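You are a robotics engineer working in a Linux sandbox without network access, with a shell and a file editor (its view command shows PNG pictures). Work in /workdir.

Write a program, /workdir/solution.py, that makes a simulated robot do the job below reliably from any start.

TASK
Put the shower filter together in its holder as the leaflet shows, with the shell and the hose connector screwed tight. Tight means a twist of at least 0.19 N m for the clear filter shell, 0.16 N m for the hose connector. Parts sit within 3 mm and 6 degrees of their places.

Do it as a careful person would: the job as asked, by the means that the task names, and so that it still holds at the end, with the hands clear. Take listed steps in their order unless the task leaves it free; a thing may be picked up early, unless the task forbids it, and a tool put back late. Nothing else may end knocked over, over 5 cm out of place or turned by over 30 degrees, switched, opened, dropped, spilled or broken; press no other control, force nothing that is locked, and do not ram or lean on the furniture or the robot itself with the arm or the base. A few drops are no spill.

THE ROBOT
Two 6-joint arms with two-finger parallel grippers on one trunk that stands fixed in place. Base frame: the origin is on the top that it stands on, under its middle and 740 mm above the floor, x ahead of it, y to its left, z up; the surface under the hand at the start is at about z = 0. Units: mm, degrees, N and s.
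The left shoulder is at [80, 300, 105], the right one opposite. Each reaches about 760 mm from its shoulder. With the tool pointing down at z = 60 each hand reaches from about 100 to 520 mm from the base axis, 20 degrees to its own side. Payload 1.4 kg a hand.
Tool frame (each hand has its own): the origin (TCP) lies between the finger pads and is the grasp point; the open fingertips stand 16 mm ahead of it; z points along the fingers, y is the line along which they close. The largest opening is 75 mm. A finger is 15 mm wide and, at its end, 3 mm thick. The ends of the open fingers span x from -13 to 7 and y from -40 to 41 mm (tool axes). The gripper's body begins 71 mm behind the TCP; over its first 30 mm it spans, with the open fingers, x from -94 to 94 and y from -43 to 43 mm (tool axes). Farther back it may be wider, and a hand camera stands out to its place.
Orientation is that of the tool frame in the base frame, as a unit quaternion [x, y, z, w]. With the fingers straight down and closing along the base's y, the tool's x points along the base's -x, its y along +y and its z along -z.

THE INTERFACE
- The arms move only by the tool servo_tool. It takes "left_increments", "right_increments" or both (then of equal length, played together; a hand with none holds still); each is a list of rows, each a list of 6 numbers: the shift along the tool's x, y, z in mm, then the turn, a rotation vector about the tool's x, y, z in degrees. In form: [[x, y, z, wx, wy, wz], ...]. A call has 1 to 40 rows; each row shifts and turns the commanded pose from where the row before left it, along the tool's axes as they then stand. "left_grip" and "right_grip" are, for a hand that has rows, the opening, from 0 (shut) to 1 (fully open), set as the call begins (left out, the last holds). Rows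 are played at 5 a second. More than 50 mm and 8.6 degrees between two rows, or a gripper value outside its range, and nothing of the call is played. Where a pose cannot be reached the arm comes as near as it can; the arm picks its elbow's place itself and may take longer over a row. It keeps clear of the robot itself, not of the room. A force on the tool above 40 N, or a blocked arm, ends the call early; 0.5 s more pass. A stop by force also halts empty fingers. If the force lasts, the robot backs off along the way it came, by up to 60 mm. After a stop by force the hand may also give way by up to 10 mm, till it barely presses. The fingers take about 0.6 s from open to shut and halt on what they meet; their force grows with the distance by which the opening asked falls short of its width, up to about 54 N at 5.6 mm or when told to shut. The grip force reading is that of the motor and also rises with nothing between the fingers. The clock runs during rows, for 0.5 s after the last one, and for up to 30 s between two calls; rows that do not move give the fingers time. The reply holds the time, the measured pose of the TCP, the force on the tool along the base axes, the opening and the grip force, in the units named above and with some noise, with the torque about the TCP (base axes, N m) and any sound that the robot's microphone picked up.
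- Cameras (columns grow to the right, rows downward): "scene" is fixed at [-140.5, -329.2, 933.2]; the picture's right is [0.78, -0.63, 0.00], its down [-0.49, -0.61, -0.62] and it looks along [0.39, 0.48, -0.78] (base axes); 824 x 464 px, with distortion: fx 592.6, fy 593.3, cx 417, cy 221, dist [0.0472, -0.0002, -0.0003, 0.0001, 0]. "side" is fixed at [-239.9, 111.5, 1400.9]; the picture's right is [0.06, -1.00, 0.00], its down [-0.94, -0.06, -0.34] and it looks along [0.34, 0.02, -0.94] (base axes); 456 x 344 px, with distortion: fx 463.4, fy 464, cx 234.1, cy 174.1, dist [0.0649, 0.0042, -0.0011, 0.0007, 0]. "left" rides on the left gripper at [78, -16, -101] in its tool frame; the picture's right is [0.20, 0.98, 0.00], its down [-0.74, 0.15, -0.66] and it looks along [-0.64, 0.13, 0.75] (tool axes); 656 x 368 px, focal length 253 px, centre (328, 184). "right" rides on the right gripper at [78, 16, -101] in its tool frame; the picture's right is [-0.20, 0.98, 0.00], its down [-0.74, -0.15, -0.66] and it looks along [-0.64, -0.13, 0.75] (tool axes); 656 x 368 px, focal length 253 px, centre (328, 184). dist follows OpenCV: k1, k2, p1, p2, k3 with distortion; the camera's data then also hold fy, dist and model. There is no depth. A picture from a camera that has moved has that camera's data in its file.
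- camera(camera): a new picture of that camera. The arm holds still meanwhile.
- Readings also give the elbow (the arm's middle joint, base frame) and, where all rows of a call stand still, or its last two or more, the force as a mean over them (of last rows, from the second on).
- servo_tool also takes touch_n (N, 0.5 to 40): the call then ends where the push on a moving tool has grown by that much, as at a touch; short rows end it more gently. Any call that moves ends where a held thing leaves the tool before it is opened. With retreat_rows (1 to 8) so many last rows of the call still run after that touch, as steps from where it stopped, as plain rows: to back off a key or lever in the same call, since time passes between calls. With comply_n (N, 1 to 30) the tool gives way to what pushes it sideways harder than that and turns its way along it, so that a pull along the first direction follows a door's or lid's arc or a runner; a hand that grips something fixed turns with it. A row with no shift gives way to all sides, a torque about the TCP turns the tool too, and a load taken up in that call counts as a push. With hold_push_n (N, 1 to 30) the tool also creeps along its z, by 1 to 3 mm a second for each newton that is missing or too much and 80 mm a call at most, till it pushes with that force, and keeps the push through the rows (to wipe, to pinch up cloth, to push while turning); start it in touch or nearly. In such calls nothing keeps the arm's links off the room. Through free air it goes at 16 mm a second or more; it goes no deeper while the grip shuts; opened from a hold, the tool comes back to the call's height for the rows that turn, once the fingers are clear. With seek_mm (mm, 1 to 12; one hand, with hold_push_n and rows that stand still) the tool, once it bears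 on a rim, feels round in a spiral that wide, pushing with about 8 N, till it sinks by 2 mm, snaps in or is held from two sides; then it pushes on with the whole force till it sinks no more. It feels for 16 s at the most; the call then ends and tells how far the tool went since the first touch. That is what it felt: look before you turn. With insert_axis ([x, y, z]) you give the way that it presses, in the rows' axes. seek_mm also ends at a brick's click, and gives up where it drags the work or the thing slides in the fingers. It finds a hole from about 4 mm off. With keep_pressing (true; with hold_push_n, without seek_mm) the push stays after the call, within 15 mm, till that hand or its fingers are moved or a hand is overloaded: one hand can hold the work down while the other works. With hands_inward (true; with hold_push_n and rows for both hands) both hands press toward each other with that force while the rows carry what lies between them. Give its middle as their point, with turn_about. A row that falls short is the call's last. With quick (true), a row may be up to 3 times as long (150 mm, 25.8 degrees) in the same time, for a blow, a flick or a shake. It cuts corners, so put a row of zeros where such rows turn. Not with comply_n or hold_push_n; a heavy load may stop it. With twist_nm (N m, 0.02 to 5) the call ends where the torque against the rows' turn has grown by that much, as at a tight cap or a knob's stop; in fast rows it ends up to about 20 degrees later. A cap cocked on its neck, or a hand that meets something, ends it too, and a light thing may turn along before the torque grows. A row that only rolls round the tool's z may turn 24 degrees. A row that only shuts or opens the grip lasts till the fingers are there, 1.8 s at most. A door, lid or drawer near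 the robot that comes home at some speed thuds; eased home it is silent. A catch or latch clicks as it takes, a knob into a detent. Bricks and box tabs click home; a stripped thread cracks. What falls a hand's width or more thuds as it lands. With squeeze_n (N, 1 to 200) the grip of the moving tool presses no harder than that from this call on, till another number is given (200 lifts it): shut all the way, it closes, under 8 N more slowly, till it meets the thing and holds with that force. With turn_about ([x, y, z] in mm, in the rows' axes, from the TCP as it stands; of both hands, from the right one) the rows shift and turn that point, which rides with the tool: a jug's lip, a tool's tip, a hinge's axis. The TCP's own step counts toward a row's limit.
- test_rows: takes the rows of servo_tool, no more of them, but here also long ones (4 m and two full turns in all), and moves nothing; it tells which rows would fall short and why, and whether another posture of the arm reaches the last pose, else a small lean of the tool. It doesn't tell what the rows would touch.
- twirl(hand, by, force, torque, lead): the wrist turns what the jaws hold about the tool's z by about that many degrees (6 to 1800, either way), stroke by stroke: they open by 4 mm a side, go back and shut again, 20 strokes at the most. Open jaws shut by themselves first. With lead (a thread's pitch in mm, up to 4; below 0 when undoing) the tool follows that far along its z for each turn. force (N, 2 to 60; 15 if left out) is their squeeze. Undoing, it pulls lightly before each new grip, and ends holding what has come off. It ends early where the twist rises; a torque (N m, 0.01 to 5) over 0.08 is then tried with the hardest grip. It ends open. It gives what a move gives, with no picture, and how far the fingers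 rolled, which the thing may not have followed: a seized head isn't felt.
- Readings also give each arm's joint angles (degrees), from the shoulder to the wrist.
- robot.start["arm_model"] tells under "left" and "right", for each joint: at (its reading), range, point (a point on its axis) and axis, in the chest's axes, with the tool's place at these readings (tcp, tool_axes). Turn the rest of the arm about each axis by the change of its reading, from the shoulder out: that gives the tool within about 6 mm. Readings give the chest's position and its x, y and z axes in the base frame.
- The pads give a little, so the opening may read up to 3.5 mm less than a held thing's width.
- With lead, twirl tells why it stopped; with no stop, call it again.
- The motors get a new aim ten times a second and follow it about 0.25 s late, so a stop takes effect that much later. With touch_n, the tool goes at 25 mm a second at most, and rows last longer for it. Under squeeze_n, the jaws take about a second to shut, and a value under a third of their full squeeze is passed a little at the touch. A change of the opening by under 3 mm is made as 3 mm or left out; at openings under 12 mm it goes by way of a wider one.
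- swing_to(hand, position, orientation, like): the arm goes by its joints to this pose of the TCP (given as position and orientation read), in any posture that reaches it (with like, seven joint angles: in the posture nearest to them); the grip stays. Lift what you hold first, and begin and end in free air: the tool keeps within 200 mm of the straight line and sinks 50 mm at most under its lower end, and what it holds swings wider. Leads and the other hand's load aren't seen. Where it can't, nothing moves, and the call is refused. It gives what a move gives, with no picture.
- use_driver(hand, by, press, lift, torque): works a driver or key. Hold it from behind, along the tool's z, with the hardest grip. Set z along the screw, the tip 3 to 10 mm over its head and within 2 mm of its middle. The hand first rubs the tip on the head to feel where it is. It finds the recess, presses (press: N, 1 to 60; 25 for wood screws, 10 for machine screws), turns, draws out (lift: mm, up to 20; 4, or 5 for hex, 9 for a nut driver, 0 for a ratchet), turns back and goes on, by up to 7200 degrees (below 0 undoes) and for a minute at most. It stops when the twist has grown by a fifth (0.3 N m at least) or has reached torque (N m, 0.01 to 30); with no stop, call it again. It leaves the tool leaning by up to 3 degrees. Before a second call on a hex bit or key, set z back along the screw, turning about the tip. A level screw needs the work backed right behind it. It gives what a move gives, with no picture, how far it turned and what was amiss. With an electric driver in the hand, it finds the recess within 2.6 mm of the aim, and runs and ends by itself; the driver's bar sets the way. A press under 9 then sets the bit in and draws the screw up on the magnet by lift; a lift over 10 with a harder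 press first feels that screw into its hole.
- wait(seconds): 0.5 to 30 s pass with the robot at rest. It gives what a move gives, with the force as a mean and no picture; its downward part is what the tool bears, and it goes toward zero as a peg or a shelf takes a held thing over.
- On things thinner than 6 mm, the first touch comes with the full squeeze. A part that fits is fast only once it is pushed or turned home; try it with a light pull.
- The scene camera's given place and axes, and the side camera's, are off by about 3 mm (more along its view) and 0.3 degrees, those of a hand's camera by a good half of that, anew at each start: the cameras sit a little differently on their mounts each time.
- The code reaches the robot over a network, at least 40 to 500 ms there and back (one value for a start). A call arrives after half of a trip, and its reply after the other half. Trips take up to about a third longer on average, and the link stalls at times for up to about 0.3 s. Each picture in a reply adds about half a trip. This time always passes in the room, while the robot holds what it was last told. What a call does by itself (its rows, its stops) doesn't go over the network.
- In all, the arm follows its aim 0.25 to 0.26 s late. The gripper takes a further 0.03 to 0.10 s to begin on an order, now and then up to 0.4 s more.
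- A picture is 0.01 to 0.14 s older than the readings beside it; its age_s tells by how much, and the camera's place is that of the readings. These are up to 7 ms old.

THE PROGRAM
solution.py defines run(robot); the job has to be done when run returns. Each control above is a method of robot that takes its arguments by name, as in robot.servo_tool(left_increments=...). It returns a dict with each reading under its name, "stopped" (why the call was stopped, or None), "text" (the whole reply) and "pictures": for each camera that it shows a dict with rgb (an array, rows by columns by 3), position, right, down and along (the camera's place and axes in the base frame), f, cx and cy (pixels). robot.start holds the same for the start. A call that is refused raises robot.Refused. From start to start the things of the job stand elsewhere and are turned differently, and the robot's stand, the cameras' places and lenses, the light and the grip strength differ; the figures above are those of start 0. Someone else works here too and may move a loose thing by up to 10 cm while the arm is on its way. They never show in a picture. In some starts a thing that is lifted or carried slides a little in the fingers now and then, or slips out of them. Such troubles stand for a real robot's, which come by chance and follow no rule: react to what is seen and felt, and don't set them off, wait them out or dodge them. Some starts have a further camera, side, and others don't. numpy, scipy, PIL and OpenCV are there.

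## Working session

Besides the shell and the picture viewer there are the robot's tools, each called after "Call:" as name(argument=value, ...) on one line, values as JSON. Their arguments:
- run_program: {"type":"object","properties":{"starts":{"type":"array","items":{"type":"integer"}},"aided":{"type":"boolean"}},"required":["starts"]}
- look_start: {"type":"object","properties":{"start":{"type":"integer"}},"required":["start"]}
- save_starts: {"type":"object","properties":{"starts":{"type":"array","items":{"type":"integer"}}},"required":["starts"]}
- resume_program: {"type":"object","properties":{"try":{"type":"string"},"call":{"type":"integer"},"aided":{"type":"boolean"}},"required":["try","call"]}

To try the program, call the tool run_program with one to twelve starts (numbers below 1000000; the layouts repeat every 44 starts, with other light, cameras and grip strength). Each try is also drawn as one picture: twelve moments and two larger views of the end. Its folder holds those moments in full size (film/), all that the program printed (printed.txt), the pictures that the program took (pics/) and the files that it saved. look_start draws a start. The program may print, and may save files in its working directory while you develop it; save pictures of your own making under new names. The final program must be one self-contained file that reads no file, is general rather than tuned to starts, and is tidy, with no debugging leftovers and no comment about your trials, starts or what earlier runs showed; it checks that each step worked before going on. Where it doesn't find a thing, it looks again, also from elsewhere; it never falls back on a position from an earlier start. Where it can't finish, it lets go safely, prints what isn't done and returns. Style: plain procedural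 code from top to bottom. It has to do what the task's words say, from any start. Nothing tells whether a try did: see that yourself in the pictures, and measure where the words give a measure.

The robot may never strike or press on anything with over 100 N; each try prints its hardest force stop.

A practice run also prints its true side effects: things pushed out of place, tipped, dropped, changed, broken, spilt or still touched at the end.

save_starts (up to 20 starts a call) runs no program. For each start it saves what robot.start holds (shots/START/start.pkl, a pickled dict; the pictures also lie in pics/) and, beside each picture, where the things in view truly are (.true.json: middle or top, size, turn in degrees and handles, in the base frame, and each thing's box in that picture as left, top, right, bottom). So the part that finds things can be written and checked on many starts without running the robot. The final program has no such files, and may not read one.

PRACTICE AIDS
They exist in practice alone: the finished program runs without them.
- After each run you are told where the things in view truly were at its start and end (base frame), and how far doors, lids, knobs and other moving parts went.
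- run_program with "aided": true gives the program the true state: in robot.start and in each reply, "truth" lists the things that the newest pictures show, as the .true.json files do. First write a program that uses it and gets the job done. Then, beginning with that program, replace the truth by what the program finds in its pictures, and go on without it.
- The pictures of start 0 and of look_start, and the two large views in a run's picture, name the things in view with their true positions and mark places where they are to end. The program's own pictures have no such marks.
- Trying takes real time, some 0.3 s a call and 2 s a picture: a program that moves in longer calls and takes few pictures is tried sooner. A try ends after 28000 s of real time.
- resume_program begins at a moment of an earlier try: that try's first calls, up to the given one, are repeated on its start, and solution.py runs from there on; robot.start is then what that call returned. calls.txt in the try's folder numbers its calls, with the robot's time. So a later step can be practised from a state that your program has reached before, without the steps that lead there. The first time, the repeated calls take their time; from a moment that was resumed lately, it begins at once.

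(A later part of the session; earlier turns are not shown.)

```bash
cd /workdir && ls runs && wc -l lib/*.py && cat runs/019_start7/log.txt | cut -c1-220 | tail -150
```

```text
004_start0
005_start0
005_start13
005_start2
005_start8
006_start8
007_start8
008_start8
009_start13
010_start13
010_start8
011_start13
011_start2
012_start44
012_start45
012_start46
012_start47
013_start13
014_start13
014_start3
015_start3
016_start3
017_start13
017_start7
018_start13
018_start7
019_start13
019_start7
  160 lib/a_kin.py
  117 lib/b_things.py
  202 lib/c_motion.py
  288 lib/d_vision.py
  329 lib/e_find.py
  541 lib/f_job.py
 1637 total
 339.1   >> take ['shell'] call 167
 347.4   fit 150 pic 170 left fit_on_table shell sup 0.19 172 [ 0.9  2.7 -1.9  0.9  0.1  0. ] at [272.6 181.9  26.2]
 347.4   fit 151 pic 170 left fit_on_table shell sup 0.19 172 [ 0.9  5.9 -2.6  1.   0.1 -0. ] at [272.6 181.9  26.1]
 347.4    see_part shell 0.33
 354.7   fit 152 pic 175 left fit_on_table shell sup 0.22 160 [ 0.5 -3.5 -3.9 -0.2  0.   0. ] at [272.3 180.6  25.7]
 354.7   fit 153 pic 175 left fit_on_table shell sup 0.23 160 [ 0.1  0.2 -0.4 -0.1 -0.4  0. ] at [272.4 181.5  26. ]
 354.7    see_part shell 0.48
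 366.0   fit 154 pic 182 left see_load shell sup 0.32 122 [-0.5  0.   0.  -0.3 -0.7 -0. ] at [273.4 182.2  44.1]
 366.0   STATE 182 ('left',)
 366.0   >> seat ['left'] call 182
 380.1   fit 155 pic 185 left sight_holder holder sup 0.00 0 [-0. -0.  0.  0.  0. -0.] at [192.3  92.9   0. ]
 380.1   fit 156 pic 185 left see_load shell sup 0.29 122 [ 0.   0.3 -0.2  0.   0.2 -0. ] at [195.5  91.8 150.6]
 380.1   fit 157 pic 185 left see_seated sleeve sup 0.36 43 [ 0.9  1.  -0.  -0.1  0.1 -0. ] at [193.2  94.   55. ]
 380.1    off [ 3.32 -2.93 15.76] tilt [-1.3 -0.4]
 395.9    trimmed [-0.47 -0.88 -0.24]
 395.9   fit 158 pic 194 left sight_holder holder sup 0.00 0 [-0. -0.  0.  0.  0. -0.] at [192.3  92.9   0. ]
 395.9   fit 159 pic 194 left see_load shell sup 0.31 125 [-0.   0.4 -0.   0.2 -0.   0. ] at [192.   94.1 134.5]
 395.9   fit 160 pic 194 left see_seated sleeve sup 0.00 0 [-0. -0.  0.  0.  0. -0.] at [192.3  92.9  55. ]
 395.9    off [-0.29 -0.43 -0.24] tilt [-0.1 -1. ]
 398.5    dip [191.1  93.5 121.7] 122.0 [-0.38, 0.41, -1.52]
 400.6    low [0.4 0.7 1. ] 103.2 [0.02, -1.41, 0.5]
 402.8    low [-0.2  0.5  0.3] 84.6 [-0.61, -1.34, 0.22]
 405.0    low [0.1 0.8 0.6] 66.0 [0.12, -0.98, 0.12]
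 405.0   fit 161 pic 199 left sight_holder holder sup 0.51 78 [ 0.6  0.5 -0.3  0.2  0.5  0. ] at [192.9  93.4  -0.3]
 405.0   fit 162 pic 199 left see_load shell sup 0.28 125 [ 0.3  0.   0.   0.1 -0.1  0. ] at [191.9  93.3  67.5]
 405.0    off [-0.25  0.97  2.71] tilt [-0.2  0.2]
 420.5    trimmed [0.32 0.59 0.27]
 420.5   fit 163 pic 208 left sight_holder holder sup 0.52 73 [-1.2 -1.   0.6  0.2  0.8 -0. ] at [191.1  91.9   0.6]
 420.5   fit 164 pic 208 left see_load shell sup 0.24 119 [ 0.6  0.   0.2  0.  -0.5  0. ] at [193.1  92.5  64.9]
 420.5    off [0.9  0.27 0.08] tilt [-0.5 -0.1]
 436.6    trimmed [-0.    0.5   0.35]
 436.6   fit 165 pic 217 left sight_holder holder sup 0.52 73 [-0.2  0.8  0.6  0.4  0.7 -0.1] at [192.4  93.8   0.6]
 436.6   fit 166 pic 217 left see_load shell sup 0.28 119 [ 0.2  0.9  0.1 -0.3 -0.3  0. ] at [193.2  93.3  65.3]
 436.6    off [0.88 0.65 0.3 ] tilt [-0.2  0.3]
 439.0    trimmed [-0.08 -0.04  0.24]
 439.0   fit 167 pic 219 left sight_holder holder sup 0.52 73 [-0.7  0.2  0.3  0.3  0.6  0.1] at [191.8  93.3   0.3]
 439.0   fit 168 pic 219 left see_load shell sup 0.27 122 [-0.2 -0.   0.1 -0.3 -0.1 -0. ] at [192.1  92.6  65.2]
 439.0    off [-0.07  0.2   0.24] tilt [0.1 0.7]
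 441.7    dip [192.1  95.5  57.4] 52.0 [-2.26, 5.25, 3.88]
 445.6    started [190.9  91.6  56. ] [0.61, 0.64, 0.1]
 448.0    dip [193.7  90.2  57.6] 67.0232843677594 [3.63, -4.54, -6.63]
 448.0   >> let_go ['left'] call 222
 451.5   STATE 224 ('shell',)
 451.5   >> screw ['shell'] call 224
 463.9   fit 169 pic 229 left sight_holder holder sup 0.51 133 [ 1.  -0.6  0.9 -0.  -0.1 -0.2] at [193.7  92.6   0.9]
 479.1   stroke 150 False 57.9 24.2 [0.01, 0.18, 0.07] 59.0 [-0.61 -0.72 -0.37]
 499.1   stroke 150 False 57.6 24.2 [0.09, 0.04, 0.04] 57.753181540802565 [-0.84 -1.59 -1.12]
 516.4   stroke 150 False 58.2 24.2 [-0.02, -0.03, 0.07] 56.50284729017905 [-1.28 -1.86  0.74]
 537.0   stroke 150 False 57.6 24.6 [0.15, 0.23, 0.06] 55.25415194108764 [-0.66 -1.14 -0.29]
 554.9   stroke 150 False 57.6 24.4 [-0.34, -0.35, 0.06] 54.00461156431605 [-0.02  0.12 -1.49]
 574.8   stroke 150 False 58.2 24.3 [-0.02, -0.11, 0.07] 52.75284671726467 [-0.31 -0.62 -0.26]
 583.3   REPLY 258 stopped in row 20 (left hand): the torque grew by the amount asked; the commanded pose is now the measured one ["left joints allow a turn about the tool's z of: [110.0, -140.0]", 'stopped in row 20 (le
 590.0   stroke 91 True 57.6 25.2 [0.07, -0.25, -0.29] 51.50018732102182 [-0.39  1.05 -1.37]
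 601.5    tight 0.0 [0.05, -0.17, 0.29] 49.8 -357.8
 602.7    tight -1.0 [0.1, -0.15, 0.33] 50.2 -358.8
 603.8    tight -2.0 [0.22, -0.07, 0.34] 50.1 -359.4
 605.0    tight -3.0 [0.2, 0.04, 0.3] 50.3 -0.39999999999997726
 606.2    tight -4.0 [0.33, -0.13, 0.33] 49.5 -1.3999999999999773
 607.3    tight -5.0 [0.51, 0.01, 0.35] 50.0 -2.8000000000000114
 608.5    tight -6.0 [0.59, 0.08, 0.35] 50.5 -3.1000000000000227
 609.7    tight -7.0 [0.56, 0.02, 0.38] 50.2 -4.5
 610.8    tight -8.0 [0.56, -0.01, 0.33] 50.1 -5.399999999999977
 612.0    tight -9.0 [0.69, 0.04, 0.39] 49.3 -6.0
 613.2    tight -10.0 [0.59, 0.09, 0.38] 50.0 -7.199999999999989
 614.3    tight -11.0 [0.62, -0.08, 0.39] 50.0 -8.300000000000011
 615.5    tight -12.0 [0.91, 0.03, 0.39] 49.8 -9.699999999999989
 616.6    tight -13.0 [0.81, 0.06, 0.43] 50.1 -10.300000000000011
 617.8    tight -14.0 [0.76, 0.23, 0.53] 49.6 -10.399999999999977
 617.8   stroke 10 True 57.9 49.6 [0.76, 0.23, 0.53] 50.744443407911064 [-1.47 -0.89  0.34]
 625.8   fit 170 pic 283 left sight_holder holder sup 0.45 103 [ 0.3 -0.5  0.9 -0.1 -0.1 -0. ] at [193.1  92.6   0.9]
 625.8   fit 171 pic 283 left screw shell sup 0.31 169 [ 0.2  0.5 -1.9  0.6 -0.2 -0. ] at [192.9  93.6  48.7]
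 625.8   STATE 283 ('connector',)
 625.8   >> inspect ['connector', 'left'] call 283
 629.4   detect connector pic 285 ['left'] 0.61 (array([126., -23.,  18.]), array([0., 0., 1.])) [([134.0, -25.0, 18.0], 0)]
 629.4   fit 172 pic 285 left fit_on_table connector sup 0.47 144 [-1.  -0.8 -1.2  0.2 -0.   0. ] at [124.2 -23.6  -0.6]
 629.4    guess [1.34 1.29 0.47] [124. -24.  17.] [0. 0. 1.]
 629.4   fit 173 pic 285 left fit_on_table connector sup 0.48 144 [-1.7 -0.3 -0.9  0.2  0.  -0. ] at [124.3 -23.6  -0.9]
 629.4    guess [1.36 1.31 0.48] [124. -24.  17.] [ 0. -0.  1.]
 629.4   fit 174 pic 285 left fit_on_table connector sup 0.11 132 [-0.1 -0.6 -4.7 -3.1 -0.  -0. ] at [117.4 -39.   14.8]
 629.4    guess [0.7  0.7  0.11] [126. -23.  15.] [0.5 0.9 0. ]
 629.4   fit 175 pic 285 left fit_on_table connector sup 0.08 88 [-1.   2.2 -4.1 -1.1 -0.   0. ] at [138.9  -5.3  15.7]
 629.4    guess [0.53 0.53 0.08] [130. -21.  16.] [-0.5 -0.9  0. ]
 629.4  plan connector left 15 True 20 upright
 629.4   >> take ['connector'] call 285
 633.5   fit 176 pic 288 left fit_on_table connector sup 0.46 145 [ 0.8 -0.4  0.5 -0.   0.2 -0. ] at [124.  -24.5  -0.4]
 633.5   fit 177 pic 288 left fit_on_table connector sup 0.46 145 [ 0.8 -0.4  0.5 -0.   0.2 -0. ] at [124.  -24.5  -0.4]
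 633.5    see_part connector 0.63
 637.7   fit 178 pic 291 left fit_on_table connector sup 0.34 140 [ 0.4  0.5 -0.   0.   0.2  0. ] at [122.6 -23.3  -0.4]
 637.7   fit 179 pic 291 left fit_on_table connector sup 0.34 140 [-1.4 -1.2 -0.   0.   0.2 -0. ] at [122.5 -23.3  -0.4]
 637.7    see_part connector 0.65
 648.8   fit 180 pic 298 left see_load connector sup 0.52 91 [-0.6  0.4 -0.4 -0.2  0.9  0. ] at [123.6 -24.4  16.4]
 648.8   STATE 298 ('left',)
 648.8   >> seat ['left'] call 298
 654.2   fit 181 pic 300 left sight_holder holder sup 0.43 103 [-0.8  1.1  0.6  0.3  0.7 -0.1] at [191.9  94.1   0.6]
 654.2   fit 182 pic 300 left see_load connector sup 0.53 91 [ 0.2  0.  -0.1 -0.1  0.2 -0. ] at [190.1  93.3 166. ]
 654.2   fit 183 pic 300 left see_seated shell sup 0.29 148 [-1.4  0.9  0.1  0.1 -0.   0. ] at [191.4  93.9  50.1]
 654.2    off [-0.18 -1.25 10.47] tilt [ 0.  -0.6]
 665.9    trimmed [ 0.3  -0.08  0.45]
 665.9   fit 184 pic 307 left sight_holder holder sup 0.43 98 [0.1 0.4 1.6 0.3 0.1 0.3] at [193.   93.4   1.6]
 665.9   fit 185 pic 307 left see_load connector sup 0.53 91 [-0.3 -0.1  0.2 -0.1 -0.  -0. ] at [190.3  94.3 156.1]
 665.9   fit 186 pic 307 left see_seated shell sup 0.32 124 [-0.6  0.5  0.5  0.  -0.1  0. ] at [192.2  93.4  50.5]
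 665.9    off [-0.81  0.45  0.52] tilt [-0.2 -0.1]
 678.2    trimmed [ 0.06 -0.41  0.39]
 678.2   fit 187 pic 314 left sight_holder holder sup 0.47 90 [0.6 0.4 1.6 0.2 0.2 0.1] at [193.4  93.4   1.6]
 678.2   fit 188 pic 314 left see_load connector sup 0.53 91 [-0.   0.   0.1 -0.1 -0.  -0. ] at [191.5  93.3 156. ]
 678.2   fit 189 pic 314 left see_seated shell sup 0.30 127 [-0.2  0.3  0.4  0.1 -0.  -0. ] at [192.7  93.2  50.4]
 678.2    off [-0.44 -0.35  0.22] tilt [-0.7  0.2]
 680.9    dip [193.4  92.2 144.5] 143.0 [1.09, 2.15, 1.89]
 684.9    started [194.2  91.7 143.4] [0.02, 0.22, 0.11]
 687.2    dip [194.6  90.6 145.6] 154.3898940767124 [3.37, -2.54, -5.96]
 687.2   >> let_go ['left'] call 317
 690.8   STATE 319 ('connector',)
 690.8   >> screw ['connector'] call 319
 699.6   fit 190 pic 322 left sight_holder holder sup 0.50 117 [ 1.6 -1.   1.8 -0.1 -0.1 -0.1] at [194.4  91.9   1.8]
 715.0   stroke 148 False 28.8 32.9 [0.0, -0.01, 0.1] 149.0 [ 2.03 -0.51 -0.8 ]
 738.3   stroke 148 False 28.8 33.1 [-0.02, -0.09, 0.08] 148.2588319441882 [ 1.56 -1.26 -1.27]
 759.3   stroke 148 False 28.8 32.4 [0.03, 0.08, 0.05] 147.51695278529635 [ 1.54 -1.13 -0.13]
 778.9   stroke 148 False 28.8 33.7 [-0.05, -0.04, 0.08] 146.77609117281287 [ 1.13 -0.96 -1.22]
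 796.7   stroke 148 False 28.8 30.0 [0.1, 0.07, 0.09] 146.03518893948151 [ 1.64 -1.1  -0.56]
 814.6   stroke 148 False 28.8 33.3 [0.1, 0.13, 0.06] 145.2936245950916 [ 1.04 -1.45 -0.78]
 832.2   stroke 148 False 28.8 29.6 [0.04, 0.04, 0.06] 144.55226062238938 [ 1.86 -0.84 -0.01]
 852.3   stroke 148 False 28.8 32.4 [0.14, 0.14, 0.07] 143.8118556323068 [ 1.06 -1.45 -0.  ]
 862.1   REPLY 372 stopped in row 32 (left hand): the torque grew by the amount asked; the commanded pose is now the measured one ["left joints allow a turn about the tool's z of: [40.0, -200.0]", 'stopped in row 32 (lef
 870.6   stroke 147 True 28.8 30.7 [0.11, 0.11, 0.03] 143.07184482266942 [ 1.56 -0.74  0.08]
 883.6    tight 0.0 [-0.41, -0.12, 0.2] 49.9 -1.1000000000000227
 884.7    tight -1.0 [-0.4, -0.11, 0.22] 50.2 -1.8999999999999773
 885.9    tight -2.0 [-0.32, -0.03, 0.21] 50.1 -2.5
 887.1    tight -3.0 [-0.26, -0.1, 0.25] 50.1 -3.6000000000000227
 888.2    tight -4.0 [-0.29, -0.05, 0.27] 49.7 -4.600000000000023
 889.4    tight -5.0 [-0.32, -0.04, 0.28] 50.5 -5.600000000000023
 890.6    tight -6.0 [-0.28, -0.04, 0.28] 50.2 -6.300000000000011
 891.7    tight -7.0 [-0.29, -0.09, 0.28] 49.5 -7.399999999999977
 892.9    tight -8.0 [-0.31, -0.02, 0.27] 50.0 -8.5
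 894.1    tight -9.0 [-0.29, -0.02, 0.3] 49.8 -9.0
 895.2    tight -10.0 [-0.29, -0.05, 0.29] 50.2 -10.199999999999989
 896.4    tight -11.0 [-0.32, -0.02, 0.29] 50.0 -10.699999999999989
 897.6    tight -12.0 [-0.28, 0.0, 0.34] 49.8 -12.0
 898.7    tight -13.0 [-0.28, 0.0, 0.35] 50.1 -12.800000000000011
 899.9    tight -14.0 [-0.3, 0.01, 0.31] 49.8 -13.699999999999989
 901.0    tight -15.0 [-0.23, 0.02, 0.37] 50.0 -15.0
 902.2    tight -16.0 [-0.29, -0.03, 0.32] 49.8 -16.0
 903.4    tight -17.0 [-0.14, 0.0, 0.36] 49.8 -17.0
 904.5    tight -18.0 [-0.25, 0.0, 0.34] 50.5 -17.80000000000001
 905.7    tight -19.0 [-0.26, 0.03, 0.34] 49.7 -18.80000000000001
 906.9    tight -20.0 [-0.26, 0.03, 0.45] 49.8 -19.30000000000001
 906.9   stroke 19 True 28.8 49.8 [-0.26, 0.03, 0.45] 142.33930286947125 [ 0.42 -0.61 -0.33]
 917.5   fit 191 pic 403 left sight_holder holder sup 0.47 161 [-4.3  3.5 -0.   0.6  1.1 -0.3] at [188.6  96.2  -0. ]
 917.5   fit 192 pic 403 left screw connector sup 0.48 131 [-1.2  0.5 -4.4  0.5  0.3 -0. ] at [191.7  93.3 137.9]
 923.9 The filter is together and screwed tight.
 923.9   errors {'left': array([0.8, 0.2, 1. , 2.9, 2. , 0.4]), 'right': array([ 0.4,  0.7,  0.7,  1. , -0.1,  3.2])} [192.65  92.67   0.  ] [-9.49  2.89  0.  ]
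```

```bash
cd /workdir && cat lib/a_kin.py lib/b_things.py
```

```text
"""Puts the shower filter together in its holder and screws the shell and the hose connector tight."""
from itertools import chain
from types import SimpleNamespace

import cv2
import numpy as np
from numpy.linalg import inv, norm
from scipy.optimize import least_squares
from scipy.spatial.transform import Rotation

job = SimpleNamespace()


class Trouble(Exception):
    """A step did not work."""


# ---------------------------------------------------------------- geometry of the arms

SIDE = {"left": 1.0, "right": -1.0}
UP = np.array([0.0, 0.0, 1.0])
DOWNWARD = np.diag([-1.0, 1.0, -1.0])
UPPER_ARM, FOREARM, WRIST_DROP = 264.0, np.array([245.0, 0.0, 60.0]), 74.0
WRIST_TO_TCP = np.array([44.0, 0.0, 166.3])
LOW = np.array([-148.0, -88.0, -88.0, -178.0, -88.0, -118.0])
HIGH = np.array([148.0, 118.0, 85.0, -2.0, 88.0, 118.0])
FULL_OPENING = 75.0


def turn(axis, degrees):
    """Rotation matrices about the axis 0, 1 or 2."""
    angle = np.radians(np.asarray(degrees, float))
    i, j = (axis + 1) % 3, (axis + 2) % 3
    m = np.zeros(angle.shape + (3, 3))
    m[..., axis, axis] = 1.0
    m[..., i, i] = m[..., j, j] = np.cos(angle)
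    m[..., j, i] = np.sin(angle)
    m[..., i, j] = -np.sin(angle)
    return m


def frame(place=(0, 0, 0), axes=np.eye(3)):
    place, axes = np.asarray(place, float), np.asarray(axes, float)
    m = np.zeros(np.broadcast_shapes(place.shape[:-1], axes.shape[:-2]) + (4, 4))
    m[..., :3, :3], m[..., :3, 3], m[..., 3, 3] = axes, place, 1.0
    return m


def spin(degrees):
    return frame(axes=turn(2, degrees))


def rise(height):
    return frame(np.multiply.outer(height, UP))


def nudge(x):
    """The pose of a shift (mm) and a rotation vector (degrees)."""
    return frame(x[..., :3], Rotation.from_rotvec(x[..., 3:6], degrees=True).as_matrix())


def nudge_of(pose):
    return np.concatenate([pose[..., :3, 3], Rotation.from_matrix(pose[..., :3, :3]).as_rotvec(degrees=True)], -1)


def apply(pose, points):
    return points @ np.swapaxes(pose[..., :3, :3], -1, -2) + pose[..., None, :3, 3]


def foot(hand):
    return np.array([60.0, 300.0 * SIDE[hand], 105.0])


def arm_points(hand, q):
    """Shoulder, elbow, the wrist's pose and the tool's pose for one or many sets of joint angles."""
    q = np.asarray(q, float)
    swing = turn(2, q[..., 0])
    shoulder = foot(hand) + 20.0 * swing[..., 0]
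    elbow = shoulder + UPPER_ARM * (swing @ turn(1, q[..., 1]))[..., 2]
    wrist = elbow + swing @ turn(1, q[..., 1] + q[..., 2]) @ FOREARM
    pitch = swing @ turn(1, q[..., 1] + q[..., 2] + q[..., 3])
    axes = pitch @ turn(0, q[..., 4]) @ turn(2, q[..., 5]) @ DOWNWARD
    return shoulder, elbow, frame(wrist, pitch), frame(wrist - WRIST_DROP * pitch[..., 2] + axes @ WRIST_TO_TCP, axes)


def tool_pose(hand, q):
    return arm_points(hand, q)[3]


def joints_for(hand, pose):
    """Joint angles for tool poses; nan where the arm is too short."""
    axes = pose[..., :3, :3]
    centre = pose[..., :3, 3] - axes @ WRIST_TO_TCP - foot(hand)
    swing = np.degrees(np.arctan2(centre[..., 1], centre[..., 0]))
    m = turn(2, -swing) @ axes @ DOWNWARD
    pitch = np.arctan2(m[..., 0, 2], m[..., 2, 2])
    lean = np.degrees(np.arcsin(np.clip(-m[..., 1, 2], -1, 1)))
    roll = np.degrees(np.arctan2(m[..., 1, 0], m[..., 1, 1]))
    out = np.hypot(centre[..., 0], centre[..., 1]) - 20.0 + WRIST_DROP * np.sin(pitch)
    up = centre[..., 2] + WRIST_DROP * np.cos(pitch)
    fore = norm(FOREARM)
    cosine = (out ** 2 + up ** 2 - UPPER_ARM ** 2 - fore ** 2) / (2 * UPPER_ARM * fore)
    bend = np.arccos(np.where(np.abs(cosine) < 0.96, cosine, np.nan))
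    shoulder = np.degrees(np.arctan2(out, up) - np.arctan2(fore * np.sin(bend), UPPER_ARM + fore * np.cos(bend)))
    elbow = np.degrees(bend - np.arctan2(FOREARM[0], FOREARM[2]))
    return np.stack([swing, shoulder, elbow, np.degrees(pitch) - shoulder - elbow, lean, roll], -1)


def levers(hand, q):
    """How strongly the arm's weight bears on each joint."""
    shoulder, elbow, wrist, tool = arm_points(hand, q)
    swing, joint = turn(2, q[..., 0]), wrist[..., :3, 3]
    weight = tool[..., :3, 3] + tool[..., :3, :3] @ [-35.0, 0.0, -100.0]
    out, across = swing[..., 0], swing[..., 1]
    return np.stack([0 * q[..., 0], ((joint - shoulder) * out).sum(-1) / 300, ((joint - elbow) * out).sum(-1) / 300,
                     ((weight - joint) * out).sum(-1) / 100, ((weight - joint) * across).sum(-1) / 100,
                     tool[..., 2, 1]], -1)


# What an arm's readings get wrong: joint offsets, sag, play and the camera's seat, with their likely spread.
USUAL_ERRORS = np.array([[0, 0, 0, 0, 0, 0], [0, 0.2, -0.2, 0.7, -0.1, 0],
                         [-0.15, -0.1, -0.04, -0.04, -0.03, -0.1], [0, 0, 0, 0, 0, 0]])
ERROR_SPREAD = np.array([[1.0, 1.0, 1.2, 2.5, 2.5, 3.0], [0.01, 0.4, 0.4, 0.3, 0.4, 0.3],
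                         [0.05, 0.1, 0.05, 0.05, 0.04, 0.08], [1.5, 1.5, 2.5, 0.2, 0.2, 0.2]])


def joint_error(hand, q, heading, errors=None):
    """True minus read joint angles."""
    offset, sag, play, _ = job.arms[hand].errors if errors is None else errors
    return offset + sag * levers(hand, q) + play * heading


def true_joints(hand):
    arm = job.arms[hand]
    return arm.q + joint_error(hand, arm.q, arm.heading)


def true_tool(hand):
    return tool_pose(hand, true_joints(hand))


def joint_room(hand, q):
    """Degrees left to the nearest joint stop; negative beyond it."""
    read = q - job.arms[hand].errors[0]
    return np.nan_to_num(np.minimum(read - LOW, HIGH - read).min(-1), nan=-99.0)


def read_pose(reply, hand):
    return frame(reply[hand + "_position"], Rotation.from_quat(reply[hand + "_orientation"]).as_matrix())


def read_joints(reply, hand):
    """The joint angles that agree best with the rounded joint and pose readings."""
    a, side = reply[hand + "_joint angles"], SIDE[hand]
    q = np.array([-side * a[0], a[1], a[3] - 90, a[4] - 90, side * (a[5] - 90), side * a[6]])
    here, scale = inv(tool_pose(hand, q)), np.array([0.1, 0.1, 0.1, 0.05, 0.05, 0.05])
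    slopes = nudge_of(here @ tool_pose(hand, q + 0.03 * np.eye(6))) / scale
    return q + 0.03 * np.linalg.solve(slopes @ slopes.T + np.eye(6), slopes @ (nudge_of(here @ read_pose(reply, hand)) / scale))


# ---------------------------------------------------------------- the things of the job

def shape(solids, rings, walls, **more):
    """A turned thing along its z: solids (r, z0, z1), rings (z, r, points, tone) and walls (r, z0, z1, points, tone).

    The tone is 1 where the inner side of an edge is the brighter one, -1 where it is the darker one, else 0.
    """
    return SimpleNamespace(solids=solids, rings=rings, walls=walls, radius=max(s[0] for s in solids),
                           height=max(s[2] for s in solids), **more)


PLATE = np.array([49.8, 64.75, 10.0])
LEAFLET = np.array([96.5, 210.0, 265.0])
SHAPES = {
    "holder": shape([(35.5, 10, 28), (29.2, 28, 47.7), (25.3, 47.7, 60)],
                    [(10, 35.5, 24, -1), (28, 35.5, 32, 1), (47.7, 29.2, 32, 1), (60, 25.3, 48, 1), (60, 22.1, 48, -1)],
                    [(35.5, 10, 28, 3, -1), (29.2, 28, 47.7, 4, 0), (25.3, 47.7, 60, 3, 0)]),
    "strainer": shape([(21, 0, 5), (6.2, 5, 28)],
                      [(0, 21, 32, 0), (5, 21, 40, 0), (5, 17.8, 32, 0), (28, 5.8, 20, 1)], [(6.1, 5, 28, 8, 0)],
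                      hold=19.0, width=12.5, seat=50.0, gates=[(60.0, "holder", 0.6)], squeeze=25),
    "core": shape([(12.8, 0, 75)], [(0.2, 12.7, 32, -1), (74.8, 12.7, 32, 0), (75, 7, 20, -1)], [(12.7, 0, 75, 20, -1)],
                  hold=50.0, width=26.0, seat=55.0, gates=[(78.0, "strainer", 0.6)], squeeze=25),
    "sleeve": shape([(20.5, 0, 75)], [(0, 20.5, 40, 0), (75, 20.5, 40, 1), (75, 14.2, 28, -1)], [(20.5, 0, 75, 20, 0)],
                    hold=48.0, width=41.0, seat=55.0, gates=[(130.0, "core", 0.9), (60.0, "holder", 1.3)], squeeze=20),
    "shell": shape([(28.6, 0, 50), (29.6, 50, 84), (28.5, 84, 89), (9.8, 89, 101)],
                   [(0, 28.5, 56, 0), (84, 28.5, 48, 0), (89, 28.5, 48, 0), (101, 9.8, 24, 0)],
                   [(28.6, 0, 48, 14, 1), (29.5, 52, 84, 10, 1), (9.8, 89, 101, 4, 0)],
                   hold=58.0, width=59.0, seat=50.0, gates=[(130.0, "sleeve", 1.5), (60.0, "holder", 0.7)], squeeze=35,
                   pitch=3.0, thread=9.0, running=25, tight=0.5),
    "connector": shape([(14.7, 0, 17.3), (12.7, 17.3, 19.6), (9.9, 19.6, 34.8), (8.6, 34.8, 36)],
                       [(0, 14.7, 20, 0), (17.3, 14.8, 36, 1), (19.6, 12.7, 28, -1), (34.8, 9.8, 28, 1), (36, 6.3, 40, -1)],
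                       [(15, 0, 16, 5, 0), (10, 22, 34.6, 5, 0)],
                       hold=14.5, width=30.0, seat=139.0, gates=[(151.0, "shell", 0.6)], squeeze=30,
                       pitch=1.8, thread=10.0, running=35, tight=0.42),
}
PARTS = ["strainer", "core", "sleeve", "shell", "connector"]
SCREWED = PARTS[3:]


# ---------------------------------------------------------------- keeping clear

FINGER_BALLS = np.array([(-11, 1.5, 14, 2), (5, 1.5, 14, 2), (-23, 3, 0, 4), (6, 2.5, 0, 3), (-41, 6, -20, 7),
                         (-18, 5, -20, 6), (5, 4, -20, 5), (-58, 8, -40, 10), (-30, 9, -40, 10), (2, 8, -40, 9),
                         (-76, 11, -62, 14), (-52, 12, -61, 14), (-27, 12, -60, 14), (-2, 13, -60, 14)], float)
PALM_BALLS = np.array([(x, y, -83, 14) for x in (-80, -55, -30, -5) for y in (-38, -13, 13, 38)]
                      + [(-44, 0, -118, 33), (-44, 0, -160, 35), (15, 0, -122, 9), (45, 0, -112, 12)], float)
WRIST_BALLS = np.array([(58, 0, -74, 41), (52, 0, -20, 40), (0, 0, 0, 44)], float)
MAST_BALLS = np.array([(0, 0, 10, 52), (0, 0, 60, 40)] + [(-0.3 * z, 0, 60 + z, 27) for z in range(30, 580, 30)]
                      + [(-120, 0, 670, 60), (-130, 0, 770, 58)], float)


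def arm_balls(hand, q, opening, load=None):
    """Balls that cover the hand, the forearm and a load (name, pose in the tool): their middles and radii."""
    _, elbow, wrist, tool = arm_points(hand, q)
    finger = FINGER_BALLS + [0, opening / 2, 0, 0]
    balls = [finger, finger * [1, -1, 1, 1], PALM_BALLS, [(79, -16 * SIDE[hand], -101, 18)]]
    if load:
        for r, z0, z1 in SHAPES[load[0]].solids:
            rim = apply(load[1] @ spin(np.arange(0, 360, 45)), np.outer(np.linspace(z0, z1, 3), UP) + [r - 1, 0, 0])
            balls.append(np.c_[rim.reshape(-1, 3), np.ones(24)])
    balls = np.vstack(balls)
    forearm = elbow[..., None, :] + np.linspace(0, 0.8, 5)[:, None] * (wrist[..., :3, 3] - elbow)[..., None, :]
    return (np.concatenate([apply(tool, balls[:, :3]), apply(wrist, WRIST_BALLS[:, :3]), forearm], -2),
            np.r_[balls[:, 3], WRIST_BALLS[:, 3], 52, 42, 40, 40, 40])


def stand_balls(hand):
    """Balls that cover an arm's foot and upper arm."""
    shoulder, elbow, _, _ = arm_points(hand, true_joints(hand))
    balls = [(*foot(hand)[:2], z, 48) for z in (30, 70)]
    return np.array(balls + [(*p, 44) for p in np.linspace(shoulder, elbow, 7)])


def distance_to(name, pose, points):
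    p = (points - pose[:3, 3]) @ pose[:3, :3]
    out, z = np.hypot(p[..., 0], p[..., 1]), p[..., 2]
    if name == "leaflet":
        face = (-p[..., 0] - LEAFLET[0] + 0.506 * z) / np.hypot(1, 0.506)
        sides = [(face, p[..., 0] - LEAFLET[0], np.abs(p[..., 1]) - LEAFLET[1], z - LEAFLET[2])]
    else:
        sides = [(out - r, z0 - z, z - z1) for r, z0, z1 in SHAPES[name].solids]
    if name == "holder":
        sides.append((np.abs(p[..., 0]) - PLATE[0], np.abs(p[..., 1]) - PLATE[1], z - PLATE[2] - 2))
    return np.min([norm(np.maximum(s, 0), axis=0) + np.minimum(np.max(s, 0), 0) for s in sides], 0)


def berth(name):
    """The extra room that a thing gets: the leaflet and the open stack in the holder topple easily."""
    return 12.0 if name == "leaflet" or name in job.seated[1:] and "shell" not in job.seated else 0.0


def clearance(hand, q, opening, load=None, close=()):
    """The least distance of the arm from the table, the things and the rest of the robot; it may come close to some."""
    middles, radii = arm_balls(hand, np.nan_to_num(q), opening, load)
    gaps = middles[..., 2] + (6.0 if "table" in close else 0.0)
    for name, pose in job.things.items():
        gaps = np.minimum(gaps, distance_to(name, pose, middles) + (8.0 if name in close else -berth(name)))
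    other = other_hand(hand)
    robot = np.vstack([MAST_BALLS[:14], stand_balls(other), stand_balls(hand)[:2] - [0, 0, 0, 8],
                       np.column_stack(arm_balls(other, true_joints(other), FULL_OPENING))[::-1][:25]])
    squares = (middles ** 2).sum(-1)[..., None] + (robot[:, :3] ** 2).sum(1) - 2 * middles @ robot[:, :3].T
    gaps = np.minimum(gaps, (np.sqrt(np.abs(squares)) - robot[:, 3] - 5).min(-1))
    gaps = np.minimum(gaps, norm(np.maximum(np.abs(np.abs(middles - [60, 0, 0]) - [0, 300, 0]) - [22, 98, 46], 0), axis=-1) - 16)
    shoulder, elbow, _, _ = arm_points(hand, np.nan_to_num(q))
    for share in (0, 0.2, 0.4, 0.6):
        own = norm(middles[..., :-5, :] - (shoulder + share * (elbow - shoulder))[..., None, :], axis=-1) - 50
        gaps[..., :-5] = np.minimum(gaps[..., :-5], own)
    gaps = (gaps - radii).min(-1)
    for barred in job.arms[hand].barred:
        gaps = np.minimum(gaps, norm(np.nan_to_num(q - barred) * [1, 1, 1, 0.6, 0.6, 0.2], axis=-1) - 3)
    return gaps


def other_hand(hand):
    return "left" if hand == "right" else "right"
```

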